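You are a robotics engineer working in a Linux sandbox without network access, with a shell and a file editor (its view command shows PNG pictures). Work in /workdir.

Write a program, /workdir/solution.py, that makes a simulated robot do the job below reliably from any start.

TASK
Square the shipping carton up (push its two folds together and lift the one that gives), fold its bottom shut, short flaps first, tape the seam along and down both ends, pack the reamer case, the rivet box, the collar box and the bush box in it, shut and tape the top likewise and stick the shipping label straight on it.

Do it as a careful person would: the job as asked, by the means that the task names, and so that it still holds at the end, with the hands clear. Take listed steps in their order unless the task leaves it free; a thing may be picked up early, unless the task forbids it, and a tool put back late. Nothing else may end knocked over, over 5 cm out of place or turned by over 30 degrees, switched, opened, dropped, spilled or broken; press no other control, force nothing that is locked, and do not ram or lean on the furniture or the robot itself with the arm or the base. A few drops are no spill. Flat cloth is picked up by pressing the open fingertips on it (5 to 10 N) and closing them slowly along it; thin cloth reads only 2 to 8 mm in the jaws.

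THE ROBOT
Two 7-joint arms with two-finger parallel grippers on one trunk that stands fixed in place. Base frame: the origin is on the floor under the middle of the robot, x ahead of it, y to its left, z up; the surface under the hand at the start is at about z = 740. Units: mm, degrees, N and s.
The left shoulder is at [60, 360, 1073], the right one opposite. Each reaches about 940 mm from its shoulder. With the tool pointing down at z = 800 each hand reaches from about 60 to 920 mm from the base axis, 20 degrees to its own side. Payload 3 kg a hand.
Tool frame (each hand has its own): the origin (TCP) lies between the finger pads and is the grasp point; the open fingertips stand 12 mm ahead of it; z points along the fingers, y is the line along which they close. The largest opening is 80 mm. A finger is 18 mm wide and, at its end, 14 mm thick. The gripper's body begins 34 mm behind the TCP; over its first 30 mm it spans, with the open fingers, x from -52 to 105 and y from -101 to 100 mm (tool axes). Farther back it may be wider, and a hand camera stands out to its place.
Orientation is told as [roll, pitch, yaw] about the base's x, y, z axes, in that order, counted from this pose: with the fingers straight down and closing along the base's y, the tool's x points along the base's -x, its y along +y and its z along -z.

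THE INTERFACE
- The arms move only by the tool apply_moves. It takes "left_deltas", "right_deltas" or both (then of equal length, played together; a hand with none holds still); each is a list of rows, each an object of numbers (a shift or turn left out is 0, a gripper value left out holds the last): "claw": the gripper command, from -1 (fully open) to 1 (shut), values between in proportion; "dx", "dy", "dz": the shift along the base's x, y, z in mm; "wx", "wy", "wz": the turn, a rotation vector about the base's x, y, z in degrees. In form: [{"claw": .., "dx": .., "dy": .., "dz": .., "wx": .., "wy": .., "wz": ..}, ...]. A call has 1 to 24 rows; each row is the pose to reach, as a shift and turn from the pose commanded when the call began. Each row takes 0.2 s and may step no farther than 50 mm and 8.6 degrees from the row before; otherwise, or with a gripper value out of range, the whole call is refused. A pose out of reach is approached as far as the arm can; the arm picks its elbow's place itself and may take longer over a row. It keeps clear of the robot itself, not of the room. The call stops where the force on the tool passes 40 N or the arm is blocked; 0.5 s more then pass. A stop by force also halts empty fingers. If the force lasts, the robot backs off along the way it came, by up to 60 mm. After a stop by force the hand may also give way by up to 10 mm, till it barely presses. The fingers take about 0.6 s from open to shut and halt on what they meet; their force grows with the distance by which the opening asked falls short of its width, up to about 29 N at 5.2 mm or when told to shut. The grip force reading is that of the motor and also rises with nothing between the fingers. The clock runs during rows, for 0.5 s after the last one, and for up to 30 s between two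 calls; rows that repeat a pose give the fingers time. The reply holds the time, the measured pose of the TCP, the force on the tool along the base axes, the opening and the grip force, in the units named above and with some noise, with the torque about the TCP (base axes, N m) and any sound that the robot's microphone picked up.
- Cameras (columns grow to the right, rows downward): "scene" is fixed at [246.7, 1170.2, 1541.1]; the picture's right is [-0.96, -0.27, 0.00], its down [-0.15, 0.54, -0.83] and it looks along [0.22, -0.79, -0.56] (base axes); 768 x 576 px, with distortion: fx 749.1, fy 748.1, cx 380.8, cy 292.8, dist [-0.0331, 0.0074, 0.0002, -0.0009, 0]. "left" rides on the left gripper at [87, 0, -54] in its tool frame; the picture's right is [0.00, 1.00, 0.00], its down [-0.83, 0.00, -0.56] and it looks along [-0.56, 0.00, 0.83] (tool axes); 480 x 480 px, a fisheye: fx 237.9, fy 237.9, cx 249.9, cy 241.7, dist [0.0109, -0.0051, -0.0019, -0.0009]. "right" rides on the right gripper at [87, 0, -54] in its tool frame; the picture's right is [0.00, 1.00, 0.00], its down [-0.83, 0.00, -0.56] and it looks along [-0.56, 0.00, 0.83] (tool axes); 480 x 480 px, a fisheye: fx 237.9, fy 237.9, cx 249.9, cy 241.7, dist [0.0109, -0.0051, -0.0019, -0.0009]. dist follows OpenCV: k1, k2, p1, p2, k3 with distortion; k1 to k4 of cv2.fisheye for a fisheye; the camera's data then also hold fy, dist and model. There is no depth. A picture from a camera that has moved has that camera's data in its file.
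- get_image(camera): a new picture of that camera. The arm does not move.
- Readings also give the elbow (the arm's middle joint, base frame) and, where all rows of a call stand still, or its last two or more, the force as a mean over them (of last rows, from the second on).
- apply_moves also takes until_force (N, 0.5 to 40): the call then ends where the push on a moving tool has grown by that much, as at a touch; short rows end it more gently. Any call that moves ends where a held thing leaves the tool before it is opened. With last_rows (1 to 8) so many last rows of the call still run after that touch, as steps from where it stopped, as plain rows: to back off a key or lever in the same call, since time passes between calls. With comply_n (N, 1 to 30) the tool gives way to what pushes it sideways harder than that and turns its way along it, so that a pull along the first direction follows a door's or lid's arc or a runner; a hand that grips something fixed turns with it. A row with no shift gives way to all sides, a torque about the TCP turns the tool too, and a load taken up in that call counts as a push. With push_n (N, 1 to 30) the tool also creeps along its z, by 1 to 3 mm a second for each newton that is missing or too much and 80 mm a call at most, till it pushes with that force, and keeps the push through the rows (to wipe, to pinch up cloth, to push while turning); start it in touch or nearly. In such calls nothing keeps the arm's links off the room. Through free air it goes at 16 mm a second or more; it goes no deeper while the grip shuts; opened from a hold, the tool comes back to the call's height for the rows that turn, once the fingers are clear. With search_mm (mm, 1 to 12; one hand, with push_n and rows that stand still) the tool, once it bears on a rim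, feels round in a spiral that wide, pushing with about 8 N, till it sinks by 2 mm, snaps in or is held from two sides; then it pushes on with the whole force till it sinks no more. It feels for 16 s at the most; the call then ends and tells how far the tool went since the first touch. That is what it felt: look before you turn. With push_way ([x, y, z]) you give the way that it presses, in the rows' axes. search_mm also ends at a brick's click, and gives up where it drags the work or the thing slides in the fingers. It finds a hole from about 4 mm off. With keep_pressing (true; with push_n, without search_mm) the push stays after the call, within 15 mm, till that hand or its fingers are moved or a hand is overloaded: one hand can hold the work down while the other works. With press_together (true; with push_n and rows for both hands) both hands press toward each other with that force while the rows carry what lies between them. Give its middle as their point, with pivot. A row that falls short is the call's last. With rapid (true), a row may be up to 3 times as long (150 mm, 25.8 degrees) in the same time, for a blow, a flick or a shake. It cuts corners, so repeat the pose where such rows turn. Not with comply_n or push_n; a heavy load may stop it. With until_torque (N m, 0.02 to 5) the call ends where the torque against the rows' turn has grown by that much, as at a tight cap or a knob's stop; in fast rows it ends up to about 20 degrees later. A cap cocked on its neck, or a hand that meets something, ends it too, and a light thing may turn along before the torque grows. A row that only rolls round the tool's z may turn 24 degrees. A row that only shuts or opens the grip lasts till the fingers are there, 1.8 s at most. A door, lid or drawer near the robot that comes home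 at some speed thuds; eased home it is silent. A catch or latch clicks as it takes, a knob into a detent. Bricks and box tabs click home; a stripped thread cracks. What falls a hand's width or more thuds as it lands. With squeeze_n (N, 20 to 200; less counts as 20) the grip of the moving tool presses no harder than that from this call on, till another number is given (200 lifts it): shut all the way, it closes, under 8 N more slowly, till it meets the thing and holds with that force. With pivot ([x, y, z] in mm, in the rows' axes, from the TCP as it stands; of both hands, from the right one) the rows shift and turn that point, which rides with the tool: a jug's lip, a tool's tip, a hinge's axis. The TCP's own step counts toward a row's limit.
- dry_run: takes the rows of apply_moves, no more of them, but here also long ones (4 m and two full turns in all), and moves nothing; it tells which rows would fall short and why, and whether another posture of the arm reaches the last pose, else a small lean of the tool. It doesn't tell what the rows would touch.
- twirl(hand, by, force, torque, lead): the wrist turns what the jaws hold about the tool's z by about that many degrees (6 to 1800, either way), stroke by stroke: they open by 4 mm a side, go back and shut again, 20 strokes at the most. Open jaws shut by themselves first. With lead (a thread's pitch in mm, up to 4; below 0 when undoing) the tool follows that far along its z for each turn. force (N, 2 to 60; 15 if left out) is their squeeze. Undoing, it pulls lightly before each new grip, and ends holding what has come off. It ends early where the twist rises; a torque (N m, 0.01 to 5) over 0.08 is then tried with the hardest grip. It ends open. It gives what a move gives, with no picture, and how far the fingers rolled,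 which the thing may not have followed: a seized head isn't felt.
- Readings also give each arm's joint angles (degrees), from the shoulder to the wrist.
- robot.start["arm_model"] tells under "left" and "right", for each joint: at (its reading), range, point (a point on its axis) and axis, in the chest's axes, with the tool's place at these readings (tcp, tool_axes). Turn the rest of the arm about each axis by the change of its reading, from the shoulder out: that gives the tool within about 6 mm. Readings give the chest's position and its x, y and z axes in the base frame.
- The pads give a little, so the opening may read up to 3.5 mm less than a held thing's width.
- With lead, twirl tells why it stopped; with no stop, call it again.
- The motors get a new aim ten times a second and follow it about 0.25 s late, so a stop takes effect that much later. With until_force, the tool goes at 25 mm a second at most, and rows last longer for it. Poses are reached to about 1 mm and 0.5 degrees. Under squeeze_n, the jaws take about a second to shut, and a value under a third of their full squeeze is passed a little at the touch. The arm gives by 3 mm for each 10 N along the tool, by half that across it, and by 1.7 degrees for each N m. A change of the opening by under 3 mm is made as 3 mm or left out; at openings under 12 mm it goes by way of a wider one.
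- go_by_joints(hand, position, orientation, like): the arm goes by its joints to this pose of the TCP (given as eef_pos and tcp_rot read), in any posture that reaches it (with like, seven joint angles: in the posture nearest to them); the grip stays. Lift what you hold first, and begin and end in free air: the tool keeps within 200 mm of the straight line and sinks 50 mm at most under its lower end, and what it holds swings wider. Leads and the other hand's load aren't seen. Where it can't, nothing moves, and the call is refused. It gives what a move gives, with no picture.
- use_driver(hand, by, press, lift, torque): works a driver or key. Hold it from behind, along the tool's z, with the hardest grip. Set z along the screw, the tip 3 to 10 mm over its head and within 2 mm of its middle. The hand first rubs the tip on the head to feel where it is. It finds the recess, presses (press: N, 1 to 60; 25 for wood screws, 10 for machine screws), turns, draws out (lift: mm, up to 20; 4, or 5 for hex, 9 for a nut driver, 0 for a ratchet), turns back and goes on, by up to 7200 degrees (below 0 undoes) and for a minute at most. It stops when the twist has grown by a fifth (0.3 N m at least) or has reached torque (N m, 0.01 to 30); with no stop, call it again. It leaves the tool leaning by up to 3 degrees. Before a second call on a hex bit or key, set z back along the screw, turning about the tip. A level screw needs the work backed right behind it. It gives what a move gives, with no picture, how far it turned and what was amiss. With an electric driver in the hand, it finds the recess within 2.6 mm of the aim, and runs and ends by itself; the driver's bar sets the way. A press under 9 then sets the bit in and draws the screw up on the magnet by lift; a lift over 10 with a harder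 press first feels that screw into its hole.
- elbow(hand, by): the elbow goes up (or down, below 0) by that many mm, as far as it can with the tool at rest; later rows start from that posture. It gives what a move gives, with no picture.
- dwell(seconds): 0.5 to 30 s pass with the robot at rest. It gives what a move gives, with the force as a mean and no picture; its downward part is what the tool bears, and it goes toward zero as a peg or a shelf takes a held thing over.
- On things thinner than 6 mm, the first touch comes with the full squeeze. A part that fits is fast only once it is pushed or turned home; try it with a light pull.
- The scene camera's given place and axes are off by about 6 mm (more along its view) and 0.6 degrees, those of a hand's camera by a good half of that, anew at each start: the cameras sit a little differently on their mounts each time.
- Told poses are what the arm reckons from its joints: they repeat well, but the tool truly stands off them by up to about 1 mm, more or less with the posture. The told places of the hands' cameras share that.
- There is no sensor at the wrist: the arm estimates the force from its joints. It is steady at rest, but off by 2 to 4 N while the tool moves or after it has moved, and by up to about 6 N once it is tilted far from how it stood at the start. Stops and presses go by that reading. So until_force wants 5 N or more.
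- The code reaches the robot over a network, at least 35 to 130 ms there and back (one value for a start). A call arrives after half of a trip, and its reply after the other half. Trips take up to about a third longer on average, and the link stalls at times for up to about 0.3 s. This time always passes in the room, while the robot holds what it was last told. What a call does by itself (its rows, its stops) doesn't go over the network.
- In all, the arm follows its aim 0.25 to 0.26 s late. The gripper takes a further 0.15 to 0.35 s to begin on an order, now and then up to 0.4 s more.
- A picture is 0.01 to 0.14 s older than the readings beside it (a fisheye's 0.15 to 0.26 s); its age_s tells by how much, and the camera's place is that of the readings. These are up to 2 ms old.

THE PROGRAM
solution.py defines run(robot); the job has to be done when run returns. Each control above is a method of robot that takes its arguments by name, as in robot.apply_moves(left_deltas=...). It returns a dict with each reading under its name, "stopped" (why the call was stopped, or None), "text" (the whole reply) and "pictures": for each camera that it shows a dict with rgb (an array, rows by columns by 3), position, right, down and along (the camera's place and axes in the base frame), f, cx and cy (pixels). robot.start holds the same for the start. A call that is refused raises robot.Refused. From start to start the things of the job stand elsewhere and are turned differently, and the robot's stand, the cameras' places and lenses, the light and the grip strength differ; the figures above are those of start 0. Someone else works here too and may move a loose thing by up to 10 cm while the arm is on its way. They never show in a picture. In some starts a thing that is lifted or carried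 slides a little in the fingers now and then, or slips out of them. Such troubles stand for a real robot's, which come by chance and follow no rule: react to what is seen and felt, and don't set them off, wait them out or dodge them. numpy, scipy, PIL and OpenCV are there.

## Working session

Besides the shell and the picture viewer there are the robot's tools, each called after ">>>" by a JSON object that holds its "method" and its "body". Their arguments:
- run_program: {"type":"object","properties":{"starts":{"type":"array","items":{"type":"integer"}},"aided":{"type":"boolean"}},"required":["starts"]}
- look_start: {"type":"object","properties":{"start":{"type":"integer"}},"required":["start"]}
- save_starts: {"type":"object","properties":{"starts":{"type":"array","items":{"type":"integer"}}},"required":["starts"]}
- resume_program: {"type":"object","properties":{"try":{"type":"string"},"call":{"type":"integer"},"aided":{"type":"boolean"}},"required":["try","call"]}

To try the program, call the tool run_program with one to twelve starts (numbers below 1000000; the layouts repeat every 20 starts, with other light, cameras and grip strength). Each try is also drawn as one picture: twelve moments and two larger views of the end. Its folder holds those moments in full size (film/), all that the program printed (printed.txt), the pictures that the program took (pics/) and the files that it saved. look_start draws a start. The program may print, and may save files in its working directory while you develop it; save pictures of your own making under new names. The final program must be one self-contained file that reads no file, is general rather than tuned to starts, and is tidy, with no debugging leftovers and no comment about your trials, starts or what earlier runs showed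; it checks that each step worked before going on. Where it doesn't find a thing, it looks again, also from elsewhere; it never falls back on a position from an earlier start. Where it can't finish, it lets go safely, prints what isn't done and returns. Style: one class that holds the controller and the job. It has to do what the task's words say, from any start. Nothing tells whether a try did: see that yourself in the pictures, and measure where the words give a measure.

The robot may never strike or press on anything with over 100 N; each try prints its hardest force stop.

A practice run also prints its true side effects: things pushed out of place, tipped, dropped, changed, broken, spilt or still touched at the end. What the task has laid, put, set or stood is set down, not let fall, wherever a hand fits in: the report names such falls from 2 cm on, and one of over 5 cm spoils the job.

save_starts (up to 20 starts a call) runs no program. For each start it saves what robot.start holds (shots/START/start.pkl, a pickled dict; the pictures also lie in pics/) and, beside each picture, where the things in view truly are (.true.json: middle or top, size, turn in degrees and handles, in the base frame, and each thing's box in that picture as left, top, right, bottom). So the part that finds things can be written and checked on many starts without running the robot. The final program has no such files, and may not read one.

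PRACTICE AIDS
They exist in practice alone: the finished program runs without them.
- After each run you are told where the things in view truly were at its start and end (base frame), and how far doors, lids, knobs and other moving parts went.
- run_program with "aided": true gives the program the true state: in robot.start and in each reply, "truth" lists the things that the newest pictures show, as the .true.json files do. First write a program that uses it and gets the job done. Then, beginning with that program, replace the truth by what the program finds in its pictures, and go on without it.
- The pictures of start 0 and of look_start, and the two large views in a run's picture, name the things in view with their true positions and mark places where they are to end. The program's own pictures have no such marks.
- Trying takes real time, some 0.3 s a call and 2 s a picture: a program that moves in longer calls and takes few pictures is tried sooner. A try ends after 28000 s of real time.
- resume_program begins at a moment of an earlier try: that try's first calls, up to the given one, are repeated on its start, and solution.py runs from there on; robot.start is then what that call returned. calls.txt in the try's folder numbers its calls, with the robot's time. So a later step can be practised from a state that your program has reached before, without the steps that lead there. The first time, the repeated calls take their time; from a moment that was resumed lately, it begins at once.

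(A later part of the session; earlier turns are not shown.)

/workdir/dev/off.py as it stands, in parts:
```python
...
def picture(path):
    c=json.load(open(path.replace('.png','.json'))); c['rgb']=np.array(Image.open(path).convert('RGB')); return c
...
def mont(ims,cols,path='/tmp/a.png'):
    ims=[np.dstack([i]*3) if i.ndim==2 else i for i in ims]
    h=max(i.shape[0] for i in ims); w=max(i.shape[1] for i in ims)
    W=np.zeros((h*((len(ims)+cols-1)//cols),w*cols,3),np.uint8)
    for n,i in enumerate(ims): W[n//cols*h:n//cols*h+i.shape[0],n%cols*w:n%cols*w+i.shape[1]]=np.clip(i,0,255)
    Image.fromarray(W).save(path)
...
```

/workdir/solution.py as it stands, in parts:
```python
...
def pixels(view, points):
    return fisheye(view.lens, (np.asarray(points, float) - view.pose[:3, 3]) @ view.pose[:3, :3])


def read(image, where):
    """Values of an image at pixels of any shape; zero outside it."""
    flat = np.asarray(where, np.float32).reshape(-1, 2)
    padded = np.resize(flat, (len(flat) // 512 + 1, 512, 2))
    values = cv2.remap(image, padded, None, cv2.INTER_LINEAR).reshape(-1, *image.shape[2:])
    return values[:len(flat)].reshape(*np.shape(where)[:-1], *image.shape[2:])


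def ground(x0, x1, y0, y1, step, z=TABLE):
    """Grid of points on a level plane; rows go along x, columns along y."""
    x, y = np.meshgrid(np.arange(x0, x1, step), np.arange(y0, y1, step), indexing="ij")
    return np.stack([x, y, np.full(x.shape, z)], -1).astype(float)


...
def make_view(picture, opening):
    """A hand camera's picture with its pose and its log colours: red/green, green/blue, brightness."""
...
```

View /workdir/runs/105_start337/film.png

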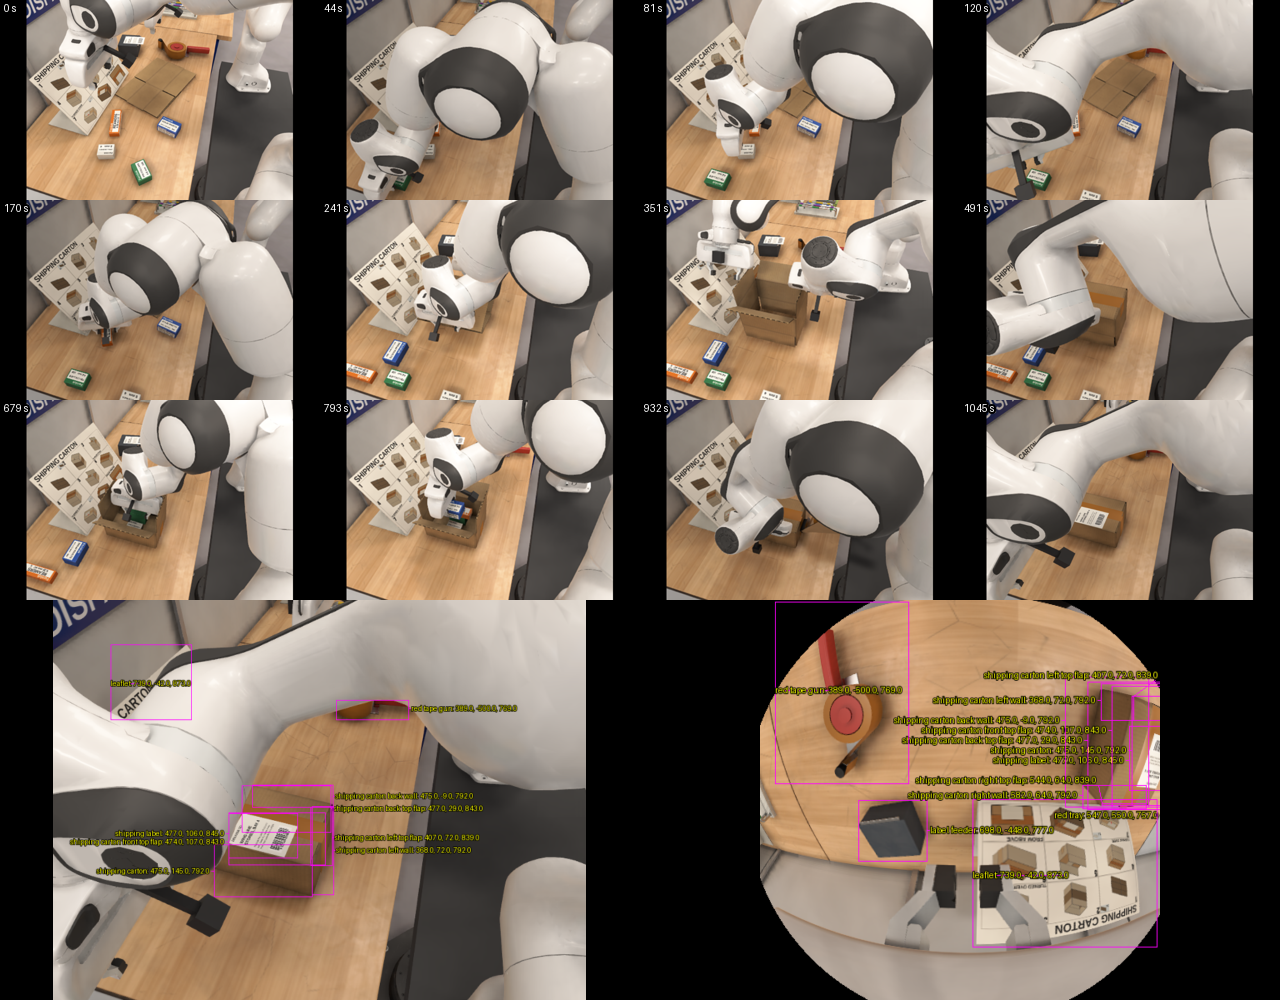

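```bash
cd /workdir/dev; python3 - <<'E'
from off import *
P='/workdir/runs/105_start337/pics/'
ims=[]
for f in ('035_left','054_left','059_left'):
    p=picture(P+f+'.png'); v=make_view(p,70); g=ground(400,700,60,380,0.8,774)[::-1,::-1]
    ims.append(read(p['rgb'].astype(np.float32),pixels(v,g))); print(f,np.array(p['position']))
mont(ims,3)
E
sed -n '/    def grip(/,/^$/p' ../solution.py; sed -n '/    def move(/,/    def one(/p' ../solution.py
```

```text
035_left [459.3 192.9 910.9]
054_left [ 392.9  407.5 1113. ]
059_left [459.6 192.8 911.5]
    def grip(self, hand, opening, hold=2):
        self.one(hand, self.aim[hand], opening=opening, hold=hold)
        return self.opening(hand)

    def move(self, left=None, right=None, opening=None, mm=40, deg=8, hold=0, **options):
        """Lead the hands through poses, in step. True if an until_force touch ended the move.

        A pose on the way may be missed by a little where it lies at the end of an arm's reach.
        """
        paths = {hand: [path] if isinstance(path, np.ndarray) else list(path)
                 for hand, path in zip(HANDS, (left, right)) if path is not None}
        rows = []
        for index in range(max(map(len, paths.values()))):
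            goals = {hand: path[min(index, len(path) - 1)] for hand, path in paths.items()}
            rows += rows_between(rows[-1] if rows else self.aim, goals, mm, deg)
        rows += rows[-1:] * hold
        for _ in range(20):
            rows[:1] = rows_between(self.aim, rows[0], 49, 8.5)
            played = self.play(rows[:24], opening, options)
            if not played:
                return True
            reached, rows = rows[played - 1], rows[played:]
            for hand, goal in reached.items():
                far, angle = apart(goal, self.aim[hand])
                give = 8 + 0.6 * np.linalg.norm(self.force(hand))
                require(far < give + 15 * bool(rows) and angle < give, "a pose is out of reach")
            if not rows:
                return False
        raise RuntimeError("a path is out of reach")

    def play(self, rows, opening, options):
        """Send rows to the arms. Returns how many of them ran, or None after an until_force touch."""
        deltas = {}
        for hand in rows[0]:
            claw = {} if opening is None else {"claw": 1 - opening / 40}
            steps = [np.concatenate(gap(self.aim[hand], row[hand])).tolist() for row in rows]
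            deltas[hand + "_deltas"] = [dict(zip(("dx", "dy", "dz", "wx", "wy", "wz"), step), **claw)
                                        for step in steps]
        reply = self.call("apply_moves", **deltas, **options)
        if reply["stopped"]:
            self.aim = {hand: self.pose(hand) for hand in HANDS}
            reason = reply["stopped"].split(";")[0]
            require("as much as was asked" in reason, reason)
            return None
        short = dict(re.findall(r"(left|right) hand out of reach\D*(\d+)", reply["text"]))
        played = min(map(int, short.values()), default=len(rows))
        self.aim.update({hand: self.pose(hand) if hand in short else goal for hand, goal in rows[played - 1].items()})
        return played

    def both(self, pairs, **options):
        left, right = zip(*pairs)
        return self.move(left, right, **options)

    def one(self, hand, path, **options):
```

View /tmp/a.png

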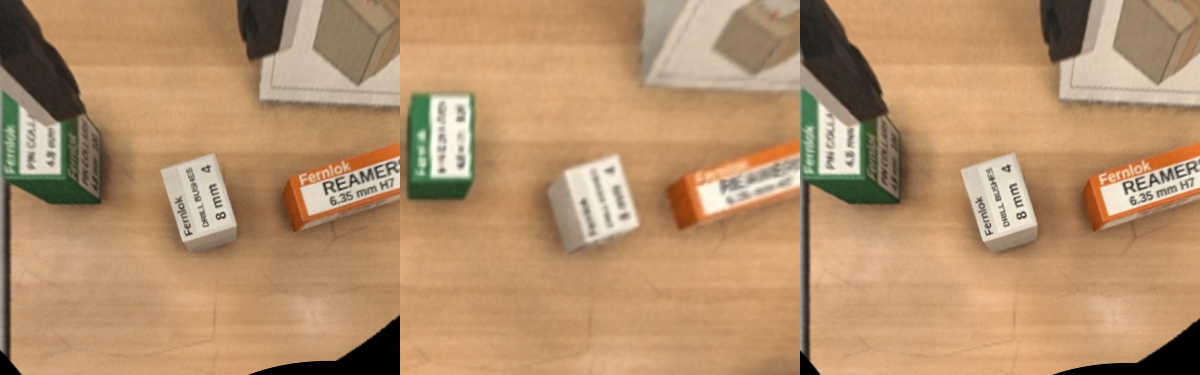

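>>> {"method": "run_program", "body": {"starts": [352,372,320,321,322,323,324,325,326,327]}}

```text
start 352: the program ran to its end; ended at 836 s after 372 calls; force stops 0; side effects: none; picture: runs/106_start352/film.png
truly, at the start (base frame, mm): shipping carton middle [587.0, -151.0, 742.0], turned -110.0 degrees; reamer case middle [460.0, 307.0, 752.0], turned 17.0 degrees; shipping carton inside top [545.0, -136.0, 818.0], turned -110.0 degrees; rivet box middle [497.0, 197.0, 758.0], turned -6.0 degrees; collar box middle [673.0, 75.0, 758.0], turned 141.0 degrees; bush box middle [352.0, -13.0, 757.0], turned 5.0 degrees; shipping label middle [737.0, -414.0, 815.0], turned -69.0 degrees; shipping carton back wall middle [536.0, -292.0, 751.0], turned to 178.0 degrees (shut 90.0, open 0.0); shipping carton back bottom flap middle [453.0, -262.0, 751.0], turned to 0.0 degrees (shut 90.0, open 0.0); shipping carton right wall middle [526.0, -321.0, 744.0], turned to 2.0 degrees (shut 90.0, open 0.0); shipping carton right bottom flap middle [446.0, -292.0, 744.0], turned to -0.0 degrees (shut 90.0, open 0.0); shipping carton front bottom flap middle [503.0, -121.0, 742.0], turned to 0.0 degrees (shut 90.0, open 0.0); shipping carton left wall middle [597.0, -122.0, 748.0], turned to 2.0 degrees (shut 90.0, open 0.0); shipping carton back top flap middle [620.0, -322.0, 751.0], turned to 0.0 degrees (shut 90.0, open 0.0); shipping carton left bottom flap middle [517.0, -94.0, 748.0], turned to 0.0 degrees (shut 90.0, open 0.0); shipping carton front top flap middle [670.0, -180.0, 742.0], turned to 0.0 degrees (shut 90.0, open 0.0)
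truly, at the end (base frame, mm): shipping carton middle [560.0, 82.0, 792.0], turned -1.0 degrees; shipping label middle [562.0, 42.0, 845.0], turned -91.0 degrees; red tape gun middle [502.0, -501.0, 769.0], turned 0.0 degrees; shipping carton front top flap middle [560.0, 44.0, 843.0], turned to 90.0 degrees (shut 90.0, open 0.0); green tray middle [442.0, 553.0, 757.0], turned -90.0 degrees; shipping carton back top flap middle [562.0, -33.0, 843.0], turned to 89.7 degrees (shut 90.0, open 0.0); shipping carton back wall middle [562.0, -71.0, 792.0], turned to 91.7 degrees (shut 90.0, open 0.0); shipping carton left top flap middle [492.0, 8.0, 839.0], turned to 89.7 degrees (shut 90.0, open 0.0); label feeder middle [761.0, -404.0, 777.0], turned -69.0 degrees; red tray middle [647.0, 550.0, 757.0], turned -90.0 degrees; shipping carton left wall middle [454.0, 7.0, 792.0], turned to 88.3 degrees (shut 90.0, open 0.0); shipping carton right top flap middle [630.0, 3.0, 839.0], turned to 89.7 degrees (shut 90.0, open 0.0)
truly, parts that move: shipping carton back wall turns from 90 (shut) to 0 (open) degrees: 178 at the start, 45 to 178 on the way, 91.7 at the end; shipping carton back bottom flap turns from 90 (shut) to 0 (open) degrees: 0 at the start, -89.6 to 90.1 on the way, 90 at the end; shipping carton right wall turns from 90 (shut) to 0 (open) degrees: 2 at the start, 2 to 135 on the way, 88.3 at the end; shipping carton right bottom flap turns from 90 (shut) to 0 (open) degrees: -0 at the start, -0 to 102.2 on the way, 89.7 at the end; shipping carton front bottom flap turns from 90 (shut) to 0 (open) degrees: 0 at the start, -90.3 to 90.1 on the way, 90 at the end; shipping carton left wall turns from 90 (shut) to 0 (open) degrees: 2 at the start, 2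 to 135 on the way, 88.3 at the end; shipping carton back top flap turns from 90 (shut) to 0 (open) degrees: 0 at the start, -88.9 to 90.1 on the way, 89.7 at the end; shipping carton left bottom flap turns from 90 (shut) to 0 (open) degrees: 0 at the start, 0 to 101.2 on the way, 89.7 at the end
The carton is packed, taped and labelled.

start 372: the program ran to its end; ended at 826 s after 371 calls; force stops 0; side effects: none; picture: runs/106_start372/film.png
truly, at the start (base frame, mm): shipping carton middle [587.0, -151.0, 742.0], turned -110.0 degrees; reamer case middle [460.0, 307.0, 752.0], turned 17.0 degrees; shipping carton inside top [545.0, -136.0, 818.0], turned -110.0 degrees; rivet box middle [497.0, 197.0, 758.0], turned -6.0 degrees; collar box middle [673.0, 75.0, 758.0], turned 141.0 degrees; bush box middle [352.0, -13.0, 757.0], turned 5.0 degrees; shipping label middle [737.0, -414.0, 815.0], turned -69.0 degrees; shipping carton back top flap middle [620.0, -322.0, 751.0], turned to 0.0 degrees (shut 90.0, open 0.0); shipping carton back wall middle [536.0, -292.0, 751.0], turned to 178.0 degrees (shut 90.0, open 0.0); shipping carton right top flap middle [606.0, -349.0, 744.0], turned to -0.0 degrees (shut 90.0, open 0.0); shipping carton right wall middle [526.0, -321.0, 744.0], turned to 2.0 degrees (shut 90.0, open 0.0); red tape gun middle [505.0, -504.0, 769.0], turned -1.0 degrees; shipping carton back bottom flap middle [453.0, -262.0, 751.0], turned to 0.0 degrees (shut 90.0, open 0.0); shipping carton right bottom flap middle [446.0, -292.0, 744.0], turned to -0.0 degrees (shut 90.0, open 0.0); label feeder middle [761.0, -404.0, 777.0], turned -69.0 degrees; shipping carton left bottom flap middle [517.0, -94.0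, 748.0], turned to 0.0 degrees (shut 90.0, open 0.0)
truly, at the end (base frame, mm): shipping carton middle [562.0, 81.0, 792.0], turned -2.0 degrees; shipping label middle [563.0, 41.0, 845.0], turned -91.0 degrees; red tape gun middle [505.0, -502.0, 769.0], turned 0.0 degrees; shipping carton front top flap middle [560.0, 43.0, 843.0], turned to 90.0 degrees (shut 90.0, open 0.0); green tray middle [442.0, 553.0, 757.0], turned -90.0 degrees; shipping carton back top flap middle [564.0, -35.0, 843.0], turned to 89.7 degrees (shut 90.0, open 0.0); shipping carton back wall middle [563.0, -73.0, 792.0], turned to 92.4 degrees (shut 90.0, open 0.0); shipping carton left top flap middle [493.0, 8.0, 839.0], turned to 89.7 degrees (shut 90.0, open 0.0); label feeder middle [761.0, -404.0, 777.0], turned -69.0 degrees; red tray middle [647.0, 550.0, 757.0], turned -90.0 degrees; shipping carton left wall middle [455.0, 7.0, 792.0], turned to 87.6 degrees (shut 90.0, open 0.0); shipping carton right top flap middle [631.0, 0.0, 839.0], turned to 89.7 degrees (shut 90.0, open 0.0)
truly, parts that move: shipping carton back top flap turns from 90 (shut) to 0 (open) degrees: 0 at the start, -89.3 to 90.1 on the way, 89.7 at the end; shipping carton back wall turns from 90 (shut) to 0 (open) degrees: 178 at the start, 45.3 to 178 on the way, 92.4 at the end; shipping carton right top flap turns from 90 (shut) to 0 (open) degrees: -0 at the start, -1.3 to 97.8 on the way, 89.7 at the end; shipping carton right wall turns from 90 (shut) to 0 (open) degrees: 2 at the start, 2 to 134.7 on the way, 87.6 at the end; shipping carton back bottom flap turns from 90 (shut) to 0 (open) degrees: 0 at the start, -90.2 to 90.3 on the way, 90 at the end; shipping carton right bottom flap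 turns from 90 (shut) to 0 (open) degrees: -0 at the start, -0 to 101.8 on the way, 89.7 at the end; shipping carton left bottom flap turns from 90 (shut) to 0 (open) degrees: 0 at the start, 0 to 101.8 on the way, 89.7 at the end; shipping carton left wall turns from 90 (shut) to 0 (open) degrees: 2 at the start, 2 to 134.7 on the way, 87.6 at the end
The carton is packed, taped and labelled.

start 320: the program ran to its end; ended at 837 s after 395 calls; force stops 0; side effects: none; picture: runs/106_start320/film.png
truly, at the start (base frame, mm): shipping carton middle [502.0, 198.0, 742.0], turned -80.0 degrees; reamer case middle [762.0, 32.0, 752.0], turned -178.0 degrees; shipping carton inside top [459.0, 190.0, 818.0], turned -80.0 degrees; rivet box middle [483.0, 490.0, 758.0], turned 35.0 degrees; collar box middle [728.0, 250.0, 758.0], turned 88.0 degrees; bush box middle [656.0, 422.0, 757.0], turned 131.0 degrees; shipping label middle [786.0, -208.0, 815.0], turned -75.0 degrees; shipping carton back wall middle [529.0, 50.0, 751.0], turned to 178.0 degrees (shut 90.0, open 0.0); shipping carton back bottom flap middle [442.0, 34.0, 751.0], turned to 0.0 degrees (shut 90.0, open 0.0); shipping carton back top flap middle [617.0, 66.0, 751.0], turned to 0.0 degrees (shut 90.0, open 0.0); red tape gun middle [553.0, -261.0, 769.0], turned 18.0 degrees; shipping carton left wall middle [497.0, 227.0, 748.0], turned to 2.0 degrees (shut 90.0, open 0.0); shipping carton front bottom flap middle [415.0, 182.0, 742.0], turned to 0.0 degrees (shut 90.0, open 0.0); green tray middle [492.0, 753.0, 757.0], turned -90.0 degrees; shipping carton front top flap middle [590.0, 214.0, 742.0], turned to 0.0 degrees (shut 90.0, open 0.0); shipping carton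 left top flap middle [581.0, 242.0, 748.0], turned to 0.0 degrees (shut 90.0, open 0.0)
truly, at the end (base frame, mm): shipping carton middle [515.0, 227.0, 792.0], turned 6.0 degrees; shipping label middle [520.0, 187.0, 845.0], turned -83.0 degrees; red tape gun middle [549.0, -261.0, 769.0], turned 19.0 degrees; shipping carton front top flap middle [519.0, 189.0, 843.0], turned to 90.0 degrees (shut 90.0, open 0.0); shipping carton back top flap middle [531.0, 112.0, 843.0], turned to 89.7 degrees (shut 90.0, open 0.0); shipping carton back wall middle [535.0, 74.0, 792.0], turned to 91.3 degrees (shut 90.0, open 0.0); shipping carton left top flap middle [457.0, 144.0, 839.0], turned to 89.7 degrees (shut 90.0, open 0.0); green tray middle [492.0, 753.0, 757.0], turned -90.0 degrees; shipping carton right top flap middle [593.0, 158.0, 839.0], turned to 89.7 degrees (shut 90.0, open 0.0); shipping carton left wall middle [419.0, 138.0, 792.0], turned to 88.7 degrees (shut 90.0, open 0.0); shipping carton front bottom flap middle [519.0, 189.0, 742.0], turned to 90.0 degrees (shut 90.0, open 0.0); label feeder middle [811.0, -201.0, 777.0], turned -75.0 degrees; shipping carton right wall middle [631.0, 163.0, 792.0], turned to 88.7 degrees (shut 90.0, open 0.0)
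truly, parts that move: shipping carton back wall turns from 90 (shut) to 0 (open) degrees: 178 at the start, 45.3 to 178 on the way, 91.3 at the end; shipping carton back bottom flap turns from 90 (shut) to 0 (open) degrees: 0 at the start, -90 to 90.3 on the way, 90 at the end; shipping carton back top flap turns from 90 (shut) to 0 (open) degrees: 0 at the start, -88.1 to 90.1 on the way, 89.7 at the end; shipping carton left wall turns from 90 (shut) to 0 (open) degrees: 2 at the start, 2 to 134.7 on the way, 88.7 at the end; shipping carton front bottom flap turns from 90 (shut) to 0 (open) degrees: 0 at the start, -89.8 to 90.3 on the way, 90 at the end; shipping carton front top flap turns from 90 (shut) to 0 (open) degrees: 0 at the start, -88.7 to 90.1 on the way, 90 at the end; shipping carton left top flap turns from 90 (shut) to 0 (open) degrees: 0 at the start, -0.8 to 101.7 on the way, 89.7 at the end; shipping carton left bottom flap turns from 90 (shut) to 0 (open) degrees: 0 at the start, 0 to 100.3 on the way, 89.7 at the end
Trouble: the fingers did not close on the collar box
The carton is packed, taped and labelled.

start 321: the program ran to its end; ended at 887 s after 409 calls; force stops 0; side effects: none; picture: runs/106_start321/film.png
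truly, at the start (base frame, mm): shipping carton middle [405.0, 57.0, 742.0], turned -107.0 degrees; reamer case middle [430.0, 303.0, 752.0], turned 146.0 degrees; shipping carton inside top [362.0, 70.0, 818.0], turned -107.0 degrees; rivet box middle [280.0, 281.0, 758.0], turned -52.0 degrees; collar box middle [592.0, 346.0, 758.0], turned 5.0 degrees; bush box middle [379.0, 450.0, 757.0], turned -23.0 degrees; shipping label middle [756.0, -206.0, 815.0], turned -83.0 degrees; shipping carton front top flap middle [490.0, 31.0, 742.0], turned to 0.0 degrees (shut 90.0, open 0.0); shipping carton left top flap middle [495.0, 61.0, 748.0], turned to 0.0 degrees (shut 90.0, open 0.0); shipping carton back top flap middle [446.0, -113.0, 751.0], turned to 0.0 degrees (shut 90.0, open 0.0); shipping carton left wall middle [413.0, 85.0, 748.0], turned to 2.0 degrees (shut 90.0, open 0.0); shipping carton back wall middle [361.0, -87.0, 751.0], turned to 178.0 degrees (shut 90.0, open 0.0); red tape gun middle [515.0, -232.0, 769.0], turned 7.0 degrees; shipping carton left bottom flap middle [332.0, 110.0, 748.0], turned to 0.0 degrees (shut 90.0, open 0.0); shipping carton front bottom flap middle [320.0, 82.0, 742.0], turned to 0.0 degrees (shut 90.0, open 0.0); shipping carton back bottom flap middle [276.0, -61.0, 751.0], turned to 0.0 degrees (shut 90.0, open 0.0)
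truly, at the end (base frame, mm): shipping carton middle [480.0, 241.0, 792.0], turned 8.0 degrees; shipping label middle [490.0, 202.0, 845.0], turned -82.0 degrees; red tape gun middle [516.0, -232.0, 769.0], turned 8.0 degrees; shipping carton front top flap middle [485.0, 203.0, 843.0], turned to 90.2 degrees (shut 90.0, open 0.0); shipping carton back top flap middle [501.0, 127.0, 843.0], turned to 89.9 degrees (shut 90.0, open 0.0); shipping carton back wall middle [506.0, 89.0, 792.0], turned to 92.4 degrees (shut 90.0, open 0.0); shipping carton right top flap middle [561.0, 173.0, 839.0], turned to 89.9 degrees (shut 90.0, open 0.0); red tray middle [547.0, 750.0, 757.0], turned -90.0 degrees; shipping carton left top flap middle [424.0, 158.0, 839.0], turned to 89.9 degrees (shut 90.0, open 0.0); label feeder middle [780.0, -203.0, 777.0], turned -83.0 degrees; green tray middle [342.0, 753.0, 757.0], turned -90.0 degrees; shipping carton left wall middle [387.0, 151.0, 792.0], turned to 87.6 degrees (shut 90.0, open 0.0); shipping carton right wall middle [599.0, 179.0, 792.0], turned to 87.6 degrees (shut 90.0, open 0.0); shipping carton front bottom flap middle [485.0, 203.0, 742.0], turned to 90.0 degrees (shut 90.0, open 0.0)
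truly, parts that move: shipping carton front top flap turns from 90 (shut) to 0 (open) degrees: 0 at the start, -89.3 to 90.3 on the way, 90.2 at the end; shipping carton left top flap turns from 90 (shut) to 0 (open) degrees: 0 at the start, 0 to 101.3 on the way, 89.9 at the end; shipping carton back top flap turns from 90 (shut) to 0 (open) degrees: 0 at the start, -89.4 to 90.3 on the way, 89.9 at the end; shipping carton left wall turns from 90 (shut) to 0 (open) degrees: 2 at the start, 2 to 134.8 on the way, 87.6 at the end; shipping carton back wall turns from 90 (shut) to 0 (open) degrees: 178 at the start, 45.2 to 178 on the way, 92.4 at the end; shipping carton left bottom flap turns from 90 (shut) to 0 (open) degrees: 0 at the start, 0 to 101.6 on the way, 89.7 at the end; shipping carton front bottom flap turns from 90 (shut) to 0 (open) degrees: 0 at the start, -90.1 to 90.3 on the way, 90 at the end; shipping carton back bottom flap turns from 90 (shut) to 0 (open) degrees: 0 at the start, -89.9 to 90.3 on the way, 90 at the end
Trouble: the fingers missed the bush box
The carton is packed, taped and labelled.

start 322: the program ran to its end; ended at 833 s after 386 calls; force stops 0; side effects: none; picture: runs/106_start322/film.png
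truly, at the start (base frame, mm): shipping carton middle [438.0, -53.0, 742.0], turned -66.0 degrees; reamer case middle [593.0, 319.0, 752.0], turned -127.0 degrees; shipping carton inside top [397.0, -71.0, 818.0], turned -66.0 degrees; rivet box middle [438.0, 159.0, 758.0], turned 101.0 degrees; collar box middle [526.0, 186.0, 758.0], turned -107.0 degrees; bush box middle [456.0, 360.0, 757.0], turned -80.0 degrees; shipping label middle [730.0, -368.0, 815.0], turned -97.0 degrees; shipping carton back wall middle [499.0, -190.0, 751.0], turned to 178.0 degrees (shut 90.0, open 0.0); shipping carton back top flap middle [580.0, -153.0, 751.0], turned to 0.0 degrees (shut 90.0, open 0.0); shipping carton back bottom flap middle [418.0, -226.0, 751.0], turned to 0.0 degrees (shut 90.0, open 0.0); red tape gun middle [511.0, -447.0, 769.0], turned 14.0 degrees; shipping carton front top flap middle [519.0, -16.0, 742.0], turned to 0.0 degrees (shut 90.0, open 0.0); shipping carton left wall middle [425.0, -25.0, 748.0], turned to 2.0 degrees (shut 90.0, open 0.0); shipping carton front bottom flap middle [357.0, -89.0, 742.0], turned to 0.0 degrees (shut 90.0, open 0.0); shipping carton left top flap middle [503.0, 9.0, 748.0], turned to 0.0 degrees (shut 90.0, open 0.0); shipping carton left bottom flap middle [348.0, -60.0, 748.0], turned to 0.0 degrees (shut 90.0, open 0.0)
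truly, at the end (base frame, mm): shipping carton middle [560.0, 87.0, 792.0], turned -2.0 degrees; shipping label middle [561.0, 49.0, 845.0], turned -92.0 degrees; red tape gun middle [506.0, -448.0, 769.0], turned 15.0 degrees; shipping carton back top flap middle [560.0, -29.0, 843.0], turned to 89.8 degrees (shut 90.0, open 0.0); shipping carton front top flap middle [558.0, 49.0, 843.0], turned to 90.0 degrees (shut 90.0, open 0.0); shipping carton back wall middle [559.0, -67.0, 792.0], turned to 92.2 degrees (shut 90.0, open 0.0); label feeder middle [756.0, -371.0, 777.0], turned -97.0 degrees; shipping carton left top flap middle [490.0, 14.0, 839.0], turned to 89.7 degrees (shut 90.0, open 0.0); shipping carton right top flap middle [628.0, 6.0, 839.0], turned to 89.7 degrees (shut 90.0, open 0.0); shipping carton left wall middle [452.0, 14.0, 792.0], turned to 87.8 degrees (shut 90.0, open 0.0); red tray middle [647.0, 600.0, 757.0], turned -90.0 degrees
truly, parts that move: shipping carton back wall turns from 90 (shut) to 0 (open) degrees: 178 at the start, 45.3 to 178 on the way, 92.2 at the end; shipping carton back top flap turns from 90 (shut) to 0 (open) degrees: 0 at the start, -88.9 to 90.1 on the way, 89.8 at the end; shipping carton back bottom flap turns from 90 (shut) to 0 (open) degrees: 0 at the start, -90.6 to 90.3 on the way, 90 at the end; shipping carton front top flap turns from 90 (shut) to 0 (open) degrees: 0 at the start, -88.5 to 90.1 on the way, 90 at the end; shipping carton left wall turns from 90 (shut) to 0 (open) degrees: 2 at the start, 2 to 134.7 on the way, 87.8 at the end; shipping carton front bottom flap turns from 90 (shut) to 0 (open) degrees: 0 at the start, -89 to 90.3 on the way, 90 at the end; shipping carton left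 top flap turns from 90 (shut) to 0 (open) degrees: 0 at the start, -1.5 to 99.9 on the way, 89.7 at the end; shipping carton left bottom flap turns from 90 (shut) to 0 (open) degrees: 0 at the start, 0 to 101.7 on the way, 89.7 at the end
The carton is packed, taped and labelled.

start 323: the program ran to its end; ended at 817 s after 382 calls; force stops 0; side effects: none; picture: runs/106_start323/film.png
truly, at the start (base frame, mm): shipping carton middle [402.0, 20.0, 742.0], turned -90.0 degrees; reamer case middle [592.0, 120.0, 752.0], turned 67.0 degrees; shipping carton inside top [357.0, 20.0, 818.0], turned -90.0 degrees; rivet box middle [389.0, 286.0, 758.0], turned -100.0 degrees; collar box middle [243.0, 345.0, 758.0], turned -82.0 degrees; bush box middle [592.0, 274.0, 757.0], turned 96.0 degrees; shipping label middle [627.0, -335.0, 815.0], turned -90.0 degrees; shipping carton back top flap middle [491.0, -130.0, 751.0], turned to 0.0 degrees (shut 90.0, open 0.0); shipping carton back wall middle [402.0, -130.0, 751.0], turned to 178.0 degrees (shut 90.0, open 0.0); shipping carton front top flap middle [491.0, 20.0, 742.0], turned to 0.0 degrees (shut 90.0, open 0.0); shipping carton back bottom flap middle [313.0, -130.0, 751.0], turned to 0.0 degrees (shut 90.0, open 0.0); shipping carton left top flap middle [487.0, 50.0, 748.0], turned to 0.0 degrees (shut 90.0, open 0.0); label feeder middle [653.0, -335.0, 777.0], turned -90.0 degrees; shipping carton left wall middle [402.0, 50.0, 748.0], turned to 2.0 degrees (shut 90.0, open 0.0); shipping carton left bottom flap middle [317.0, 50.0, 748.0], turned to 0.0 degrees (shut 90.0, open 0.0); leaflet middle [781.0, 15.0, 873.0], turned -90.0 degrees
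truly, at the end (base frame, mm): shipping carton middle [526.0, 122.0, 792.0], turned -1.0 degrees; shipping label middle [525.0, 83.0, 845.0], turned -91.0 degrees; red tape gun middle [406.0, -424.0, 769.0], turned 1.0 degrees; label feeder middle [653.0, -335.0, 777.0], turned -90.0 degrees; shipping carton front top flap middle [525.0, 84.0, 843.0], turned to 90.0 degrees (shut 90.0, open 0.0); shipping carton back top flap middle [525.0, 7.0, 843.0], turned to 89.7 degrees (shut 90.0, open 0.0); shipping carton back wall middle [525.0, -32.0, 792.0], turned to 90.4 degrees (shut 90.0, open 0.0); shipping carton left top flap middle [457.0, 46.0, 839.0], turned to 89.7 degrees (shut 90.0, open 0.0); red tray middle [547.0, 650.0, 757.0], turned -90.0 degrees; shipping carton right top flap middle [594.0, 44.0, 839.0], turned to 89.7 degrees (shut 90.0, open 0.0); shipping carton left wall middle [418.0, 46.0, 792.0], turned to 89.6 degrees (shut 90.0, open 0.0); green tray middle [342.0, 653.0, 757.0], turned -90.0 degrees
truly, parts that move: shipping carton back top flap turns from 90 (shut) to 0 (open) degrees: 0 at the start, -89.7 to 90.1 on the way, 89.7 at the end; shipping carton back wall turns from 90 (shut) to 0 (open) degrees: 178 at the start, 45.2 to 178 on the way, 90.4 at the end; shipping carton front top flap turns from 90 (shut) to 0 (open) degrees: 0 at the start, -89.2 to 90.1 on the way, 90 at the end; shipping carton back bottom flap turns from 90 (shut) to 0 (open) degrees: 0 at the start, -90.4 to 90.3 on the way, 90 at the end; shipping carton left top flap turns from 90 (shut) to 0 (open) degrees: 0 at the start, -1.5 to 101.6 on the way, 89.7 at the end; shipping carton left wall turns from 90 (shut) to 0 (open) degrees: 2 at the start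, 2 to 134.8 on the way, 89.6 at the end; shipping carton left bottom flap turns from 90 (shut) to 0 (open) degrees: 0 at the start, 0 to 101 on the way, 89.7 at the end; shipping carton right bottom flap turns from 90 (shut) to 0 (open) degrees: -0 at the start, -0 to 103.3 on the way, 89.7 at the end
The carton is packed, taped and labelled.

start 324: the program ran to its end; ended at 857 s after 398 calls; force stops 0; side effects: none; picture: runs/106_start324/film.png
truly, at the start (base frame, mm): shipping carton middle [429.0, -42.0, 742.0], turned -76.0 degrees; reamer case middle [604.0, 289.0, 752.0], turned -170.0 degrees; shipping carton inside top [386.0, -53.0, 818.0], turned -76.0 degrees; rivet box middle [383.0, 137.0, 758.0], turned 111.0 degrees; collar box middle [507.0, 164.0, 758.0], turned -145.0 degrees; bush box middle [408.0, 261.0, 757.0], turned 104.0 degrees; shipping label middle [696.0, -331.0, 815.0], turned -95.0 degrees; shipping carton left top flap middle [504.0, 8.0, 748.0], turned to 0.0 degrees (shut 90.0, open 0.0); shipping carton back top flap middle [552.0, -165.0, 751.0], turned to 0.0 degrees (shut 90.0, open 0.0); shipping carton right top flap middle [556.0, -196.0, 744.0], turned to -0.0 degrees (shut 90.0, open 0.0); shipping carton back wall middle [466.0, -187.0, 751.0], turned to 178.0 degrees (shut 90.0, open 0.0); shipping carton right wall middle [474.0, -217.0, 744.0], turned to 2.0 degrees (shut 90.0, open 0.0); shipping carton left wall middle [422.0, -13.0, 748.0], turned to 2.0 degrees (shut 90.0, open 0.0); shipping carton front top flap middle [515.0, -20.0, 742.0], turned to 0.0 degrees (shut 90.0, open 0.0); label feeder middle [721.0, -333.0, 777.0], turned -95.0 degrees; shipping carton right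 bottom flap middle [392.0, -238.0, 744.0], turned to -0.0 degrees (shut 90.0, open 0.0)
truly, at the end (base frame, mm): shipping carton middle [532.0, 133.0, 792.0], turned 1.0 degrees; shipping label middle [534.0, 94.0, 845.0], turned -89.0 degrees; shipping carton front top flap middle [532.0, 95.0, 843.0], turned to 90.2 degrees (shut 90.0, open 0.0); label feeder middle [721.0, -333.0, 777.0], turned -95.0 degrees; green tray middle [442.0, 603.0, 757.0], turned -90.0 degrees; red tape gun middle [512.0, -522.0, 769.0], turned -8.0 degrees; shipping carton back top flap middle [539.0, 18.0, 843.0], turned to 89.9 degrees (shut 90.0, open 0.0); shipping carton back wall middle [540.0, -20.0, 792.0], turned to 92.4 degrees (shut 90.0, open 0.0); shipping carton left top flap middle [467.0, 57.0, 839.0], turned to 89.9 degrees (shut 90.0, open 0.0); red tray middle [647.0, 600.0, 757.0], turned -90.0 degrees; shipping carton right top flap middle [605.0, 56.0, 839.0], turned to 89.9 degrees (shut 90.0, open 0.0); shipping carton left wall middle [429.0, 55.0, 792.0], turned to 87.6 degrees (shut 90.0, open 0.0)
truly, parts that move: shipping carton left top flap turns from 90 (shut) to 0 (open) degrees: 0 at the start, -0.6 to 100.1 on the way, 89.9 at the end; shipping carton back top flap turns from 90 (shut) to 0 (open) degrees: 0 at the start, -88.6 to 90.2 on the way, 89.9 at the end; shipping carton right top flap turns from 90 (shut) to 0 (open) degrees: -0 at the start, -0 to 98.7 on the way, 89.9 at the end; shipping carton back wall turns from 90 (shut) to 0 (open) degrees: 178 at the start, 45.7 to 178 on the way, 92.4 at the end; shipping carton right wall turns from 90 (shut) to 0 (open) degrees: 2 at the start, 2 to 134.3 on the way, 87.6 at the end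; shipping carton left wall turns from 90 (shut) to 0 (open) degrees: 2 at the start, 2 to 134.3 on the way, 87.6 at the end; shipping carton front top flap turns from 90 (shut) to 0 (open) degrees: 0 at the start, -88.7 to 90.3 on the way, 90.2 at the end; shipping carton right bottom flap turns from 90 (shut) to 0 (open) degrees: -0 at the start, -0 to 102.1 on the way, 89.7 at the end
The carton is packed, taped and labelled.

start 325: the program ran to its end; ended at 827 s after 385 calls; force stops 0; side effects: none; picture: runs/106_start325/film.png
truly, at the start (base frame, mm): shipping carton middle [549.0, -183.0, 742.0], turned -81.0 degrees; reamer case middle [434.0, 62.0, 752.0], turned 56.0 degrees; shipping carton inside top [505.0, -189.0, 818.0], turned -81.0 degrees; rivet box middle [572.0, -14.0, 758.0], turned 167.0 degrees; collar box middle [620.0, 143.0, 758.0], turned 136.0 degrees; bush box middle [455.0, 328.0, 757.0], turned 78.0 degrees; shipping label middle [818.0, -415.0, 815.0], turned -89.0 degrees; shipping carton back bottom flap middle [484.0, -344.0, 751.0], turned to 0.0 degrees (shut 90.0, open 0.0); shipping carton back wall middle [572.0, -331.0, 751.0], turned to 178.0 degrees (shut 90.0, open 0.0); shipping carton back top flap middle [660.0, -317.0, 751.0], turned to 0.0 degrees (shut 90.0, open 0.0); red tape gun middle [576.0, -500.0, 769.0], turned -15.0 degrees; shipping carton front bottom flap middle [462.0, -196.0, 742.0], turned to 0.0 degrees (shut 90.0, open 0.0); shipping carton left bottom flap middle [461.0, -166.0, 748.0], turned to 0.0 degrees (shut 90.0, open 0.0); shipping carton left wall middle [545.0, -153.0, 748.0], turned to 2.0 degrees (shut 90.0, open 0.0); shipping carton front top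 flap middle [637.0, -169.0, 742.0], turned to 0.0 degrees (shut 90.0, open 0.0); shipping carton left top flap middle [629.0, -140.0, 748.0], turned to 0.0 degrees (shut 90.0, open 0.0)
truly, at the end (base frame, mm): shipping carton middle [558.0, 76.0, 792.0], turned -1.0 degrees; shipping label middle [561.0, 37.0, 845.0], turned -91.0 degrees; red tape gun middle [575.0, -499.0, 769.0], turned -14.0 degrees; green tray middle [492.0, 553.0, 757.0], turned -90.0 degrees; shipping carton back top flap middle [559.0, -40.0, 843.0], turned to 89.9 degrees (shut 90.0, open 0.0); shipping carton front top flap middle [557.0, 37.0, 843.0], turned to 90.1 degrees (shut 90.0, open 0.0); shipping carton back wall middle [558.0, -78.0, 792.0], turned to 91.2 degrees (shut 90.0, open 0.0); shipping carton left top flap middle [489.0, 1.0, 839.0], turned to 89.8 degrees (shut 90.0, open 0.0); shipping carton right top flap middle [627.0, -3.0, 839.0], turned to 89.8 degrees (shut 90.0, open 0.0); shipping carton left wall middle [451.0, 1.0, 792.0], turned to 88.8 degrees (shut 90.0, open 0.0); red tray middle [697.0, 550.0, 757.0], turned -90.0 degrees
truly, parts that move: shipping carton back bottom flap turns from 90 (shut) to 0 (open) degrees: 0 at the start, -89.4 to 90.3 on the way, 90 at the end; shipping carton back wall turns from 90 (shut) to 0 (open) degrees: 178 at the start, 45 to 178 on the way, 91.2 at the end; shipping carton back top flap turns from 90 (shut) to 0 (open) degrees: 0 at the start, -88.6 to 90.2 on the way, 89.9 at the end; shipping carton front bottom flap turns from 90 (shut) to 0 (open) degrees: 0 at the start, -89.9 to 90.3 on the way, 90 at the end; shipping carton left bottom flap turns from 90 (shut) to 0 (open) degrees: 0 at the start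, 0 to 101 on the way, 89.7 at the end; shipping carton left wall turns from 90 (shut) to 0 (open) degrees: 2 at the start, 2 to 135 on the way, 88.8 at the end; shipping carton front top flap turns from 90 (shut) to 0 (open) degrees: 0 at the start, -88.7 to 90.2 on the way, 90.1 at the end; shipping carton left top flap turns from 90 (shut) to 0 (open) degrees: 0 at the start, -0.3 to 100.7 on the way, 89.8 at the end
The carton is packed, taped and labelled.

start 326: the program ran to its end; ended at 946 s after 451 calls; force stops 0; side effects: none; picture: runs/106_start326/film.png
truly, at the start (base frame, mm): shipping carton middle [427.0, -86.0, 742.0], turned -88.0 degrees; reamer case middle [657.0, 74.0, 752.0], turned 139.0 degrees; shipping carton inside top [382.0, -88.0, 818.0], turned -88.0 degrees; rivet box middle [408.0, 181.0, 758.0], turned 128.0 degrees; collar box middle [636.0, 186.0, 758.0], turned 132.0 degrees; bush box middle [507.0, 168.0, 757.0], turned -17.0 degrees; shipping label middle [677.0, -385.0, 815.0], turned -90.0 degrees; label feeder middle [703.0, -385.0, 777.0], turned -90.0 degrees; shipping carton back top flap middle [521.0, -233.0, 751.0], turned to 0.0 degrees (shut 90.0, open 0.0); shipping carton back wall middle [432.0, -236.0, 751.0], turned to 178.0 degrees (shut 90.0, open 0.0); leaflet middle [831.0, -35.0, 873.0], turned -90.0 degrees; shipping carton front top flap middle [516.0, -83.0, 742.0], turned to 0.0 degrees (shut 90.0, open 0.0); shipping carton left top flap middle [511.0, -53.0, 748.0], turned to 0.0 degrees (shut 90.0, open 0.0); red tape gun middle [461.0, -475.0, 769.0], turned 0.0 degrees; shipping carton left wall middle [426.0, -56.0, 748.0], turned to 2.0 degrees (shut 90.0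, open 0.0); shipping carton back bottom flap middle [344.0, -239.0, 751.0], turned to 0.0 degrees (shut 90.0, open 0.0)
truly, at the end (base frame, mm): shipping carton middle [557.0, 81.0, 792.0], turned -1.0 degrees; shipping label middle [558.0, 42.0, 845.0], turned -91.0 degrees; red tape gun middle [457.0, -474.0, 769.0], turned 1.0 degrees; label feeder middle [703.0, -385.0, 777.0], turned -90.0 degrees; shipping carton front top flap middle [556.0, 42.0, 843.0], turned to 90.0 degrees (shut 90.0, open 0.0); shipping carton back top flap middle [561.0, -35.0, 843.0], turned to 89.7 degrees (shut 90.0, open 0.0); shipping carton back wall middle [561.0, -73.0, 792.0], turned to 92.5 degrees (shut 90.0, open 0.0); shipping carton left top flap middle [490.0, 6.0, 839.0], turned to 89.7 degrees (shut 90.0, open 0.0); green tray middle [392.0, 603.0, 757.0], turned -90.0 degrees; red tray middle [597.0, 600.0, 757.0], turned -90.0 degrees; shipping carton left wall middle [452.0, 5.0, 792.0], turned to 87.5 degrees (shut 90.0, open 0.0); shipping carton right top flap middle [628.0, 1.0, 839.0], turned to 89.7 degrees (shut 90.0, open 0.0)
truly, parts that move: shipping carton back top flap turns from 90 (shut) to 0 (open) degrees: 0 at the start, -88.9 to 90.1 on the way, 89.7 at the end; shipping carton back wall turns from 90 (shut) to 0 (open) degrees: 178 at the start, 45.5 to 178 on the way, 92.5 at the end; shipping carton front top flap turns from 90 (shut) to 0 (open) degrees: 0 at the start, -88.2 to 90.1 on the way, 90 at the end; shipping carton left top flap turns from 90 (shut) to 0 (open) degrees: 0 at the start, -0.6 to 100.5 on the way, 89.7 at the end; shipping carton left wall turns from 90 (shut) to 0 (open) degrees: 2 at the start, 2 to 134.5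 on the way, 87.5 at the end; shipping carton back bottom flap turns from 90 (shut) to 0 (open) degrees: 0 at the start, -90.5 to 90.2 on the way, 90 at the end; shipping carton front bottom flap turns from 90 (shut) to 0 (open) degrees: 0 at the start, -89.9 to 90.2 on the way, 90 at the end; shipping carton left bottom flap turns from 90 (shut) to 0 (open) degrees: 0 at the start, 0 to 103.7 on the way, 89.7 at the end
Trouble: stopped in row 6 (left hand): the held thing left the tool
Trouble: stopped in row 3 (left hand): the held thing left the tool
The carton is packed, taped and labelled.

start 327: the program ran to its end; ended at 874 s after 401 calls; force stops 0; side effects: none; picture: runs/106_start327/film.png
truly, at the start (base frame, mm): shipping carton middle [502.0, -80.0, 742.0], turned -90.0 degrees; reamer case middle [702.0, -23.0, 752.0], turned 146.0 degrees; shipping carton inside top [457.0, -80.0, 818.0], turned -90.0 degrees; rivet box middle [405.0, 109.0, 758.0], turned -73.0 degrees; collar box middle [447.0, 309.0, 758.0], turned 67.0 degrees; bush box middle [603.0, 248.0, 757.0], turned -77.0 degrees; shipping label middle [727.0, -435.0, 815.0], turned -90.0 degrees; shipping carton back wall middle [502.0, -230.0, 751.0], turned to 178.0 degrees (shut 90.0, open 0.0); shipping carton back top flap middle [591.0, -230.0, 751.0], turned to 0.0 degrees (shut 90.0, open 0.0); shipping carton right wall middle [502.0, -260.0, 744.0], turned to 2.0 degrees (shut 90.0, open 0.0); shipping carton right top flap middle [587.0, -260.0, 744.0], turned to -0.0 degrees (shut 90.0, open 0.0); shipping carton back bottom flap middle [413.0, -230.0, 751.0], turned to 0.0 degrees (shut 90.0, open 0.0); shipping carton right bottom flap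 middle [417.0, -260.0, 744.0], turned to -0.0 degrees (shut 90.0, open 0.0); shipping carton left top flap middle [587.0, -50.0, 748.0], turned to 0.0 degrees (shut 90.0, open 0.0); shipping carton front top flap middle [591.0, -80.0, 742.0], turned to 0.0 degrees (shut 90.0, open 0.0); shipping carton left wall middle [502.0, -50.0, 748.0], turned to 2.0 degrees (shut 90.0, open 0.0)
truly, at the end (base frame, mm): shipping carton middle [561.0, 80.0, 792.0], turned 0.0 degrees; shipping label middle [562.0, 39.0, 845.0], turned -90.0 degrees; red tape gun middle [506.0, -523.0, 769.0], turned 1.0 degrees; shipping carton front top flap middle [561.0, 41.0, 843.0], turned to 90.0 degrees (shut 90.0, open 0.0); green tray middle [442.0, 553.0, 757.0], turned -90.0 degrees; shipping carton back top flap middle [564.0, -36.0, 843.0], turned to 89.7 degrees (shut 90.0, open 0.0); shipping carton back wall middle [564.0, -74.0, 792.0], turned to 91.1 degrees (shut 90.0, open 0.0); shipping carton left top flap middle [494.0, 3.0, 839.0], turned to 89.7 degrees (shut 90.0, open 0.0); label feeder middle [753.0, -435.0, 777.0], turned -90.0 degrees; red tray middle [647.0, 550.0, 757.0], turned -90.0 degrees; shipping carton right top flap middle [631.0, 2.0, 839.0], turned to 89.7 degrees (shut 90.0, open 0.0); shipping carton left wall middle [456.0, 3.0, 792.0], turned to 88.9 degrees (shut 90.0, open 0.0)
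truly, parts that move: shipping carton back wall turns from 90 (shut) to 0 (open) degrees: 178 at the start, 45.3 to 178 on the way, 91.1 at the end; shipping carton back top flap turns from 90 (shut) to 0 (open) degrees: 0 at the start, -89.3 to 90.1 on the way, 89.7 at the end; shipping carton right wall turns from 90 (shut) to 0 (open) degrees: 2 at the start, 2 to 134.7 on the way, 88.9 at the end; shipping carton right top flap turns from 90 (shut) to 0 (open) degrees: -0 at the start, -0 to 97.2 on the way, 89.7 at the end; shipping carton back bottom flap turns from 90 (shut) to 0 (open) degrees: 0 at the start, -90.2 to 90.2 on the way, 90 at the end; shipping carton right bottom flap turns from 90 (shut) to 0 (open) degrees: -0 at the start, -0 to 102.3 on the way, 89.7 at the end; shipping carton left top flap turns from 90 (shut) to 0 (open) degrees: 0 at the start, -1.5 to 100.9 on the way, 89.7 at the end; shipping carton front top flap turns from 90 (shut) to 0 (open) degrees: 0 at the start, -89.4 to 90.1 on the way, 90 at the end
Trouble: the fingers missed the bush box
The carton is packed, taped and labelled.
```

```bash
cd /workdir; python3 dev/lastpic.py 106; cp /tmp/a.png /tmp/e106.png; diff solution.py final_106.py && echo same; cat dev/lastpic.py; ls dev
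```

```text
same
import sys,glob,cv2,json,numpy as np
T=[]
for d in sorted(glob.glob(f'/workdir/runs/{sys.argv[1]}_*')):
    f=sorted(glob.glob(d+'/pics/*_left.png'))[-1]; im=cv2.imread(f)
    c=cv2.resize(im[40:400,60:420],(390,390),interpolation=cv2.INTER_CUBIC); cv2.putText(c,d.split('start')[1]+' '+f.split('/')[-1][:3],(5,25),0,.8,(0,0,255),2); T.append(c)
while len(T)%4: T.append(T[0]*0)
cv2.imwrite('/tmp/a.png',np.vstack([np.hstack(T[i:i+4]) for i in range(0,len(T),4)]))
_e.py
_t.py
base.py
bush.py
bush2.py
bush3.py
c1.py
c2.py
c3.py
c4.py
c5.py
c6.py
c7.py
c8.py
c9.py
cam.py
chk1.py
chk2.py
chk3.py
d1.py
d2.py
d3.py
d4.py
d4b.py
d5.py
d6.py
d7.py
ds.py
e1.py
e1.txt
e2.py
e3.py
e4.py
e5.py
e52.py
e53.py
e54.py
e55.py
e60.py
e61.py
e62.py
e63.py
e64.py
e65.py
e66.py
e67.py
e68.py
e69.py
e70.py
ed.py
ends.py
f1.py
f2.py
f3.py
fuzz.py
g1.py
g2.py
g3.py
g4.py
g6.py
g7.py
g8.py
g9.py
h1.py
h10.py
h11.py
h2.py
h3.py
h4.py
h5.py
h6.py
h7.py
h8.py
h9.py
i1.py
i2.py
j.py
j2.py
k.py
k3.py
kin.py
kin2.py
l1.py
l9.py
lab.py
lab2.py
lastpic.py
lay.py
lf.py
m1.py
mk.sh
mont.py
mounts.pkl
off.py
p4_with_take_out.txt
q1.py
q2.py
q3.py
re332.py
reach.py
s1.py
s2.py
s3.py
s4.py
s5.py
scenes.pkl
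st.py
t.py
under.py
under2.py
v.py
v332.py
w1.py
```

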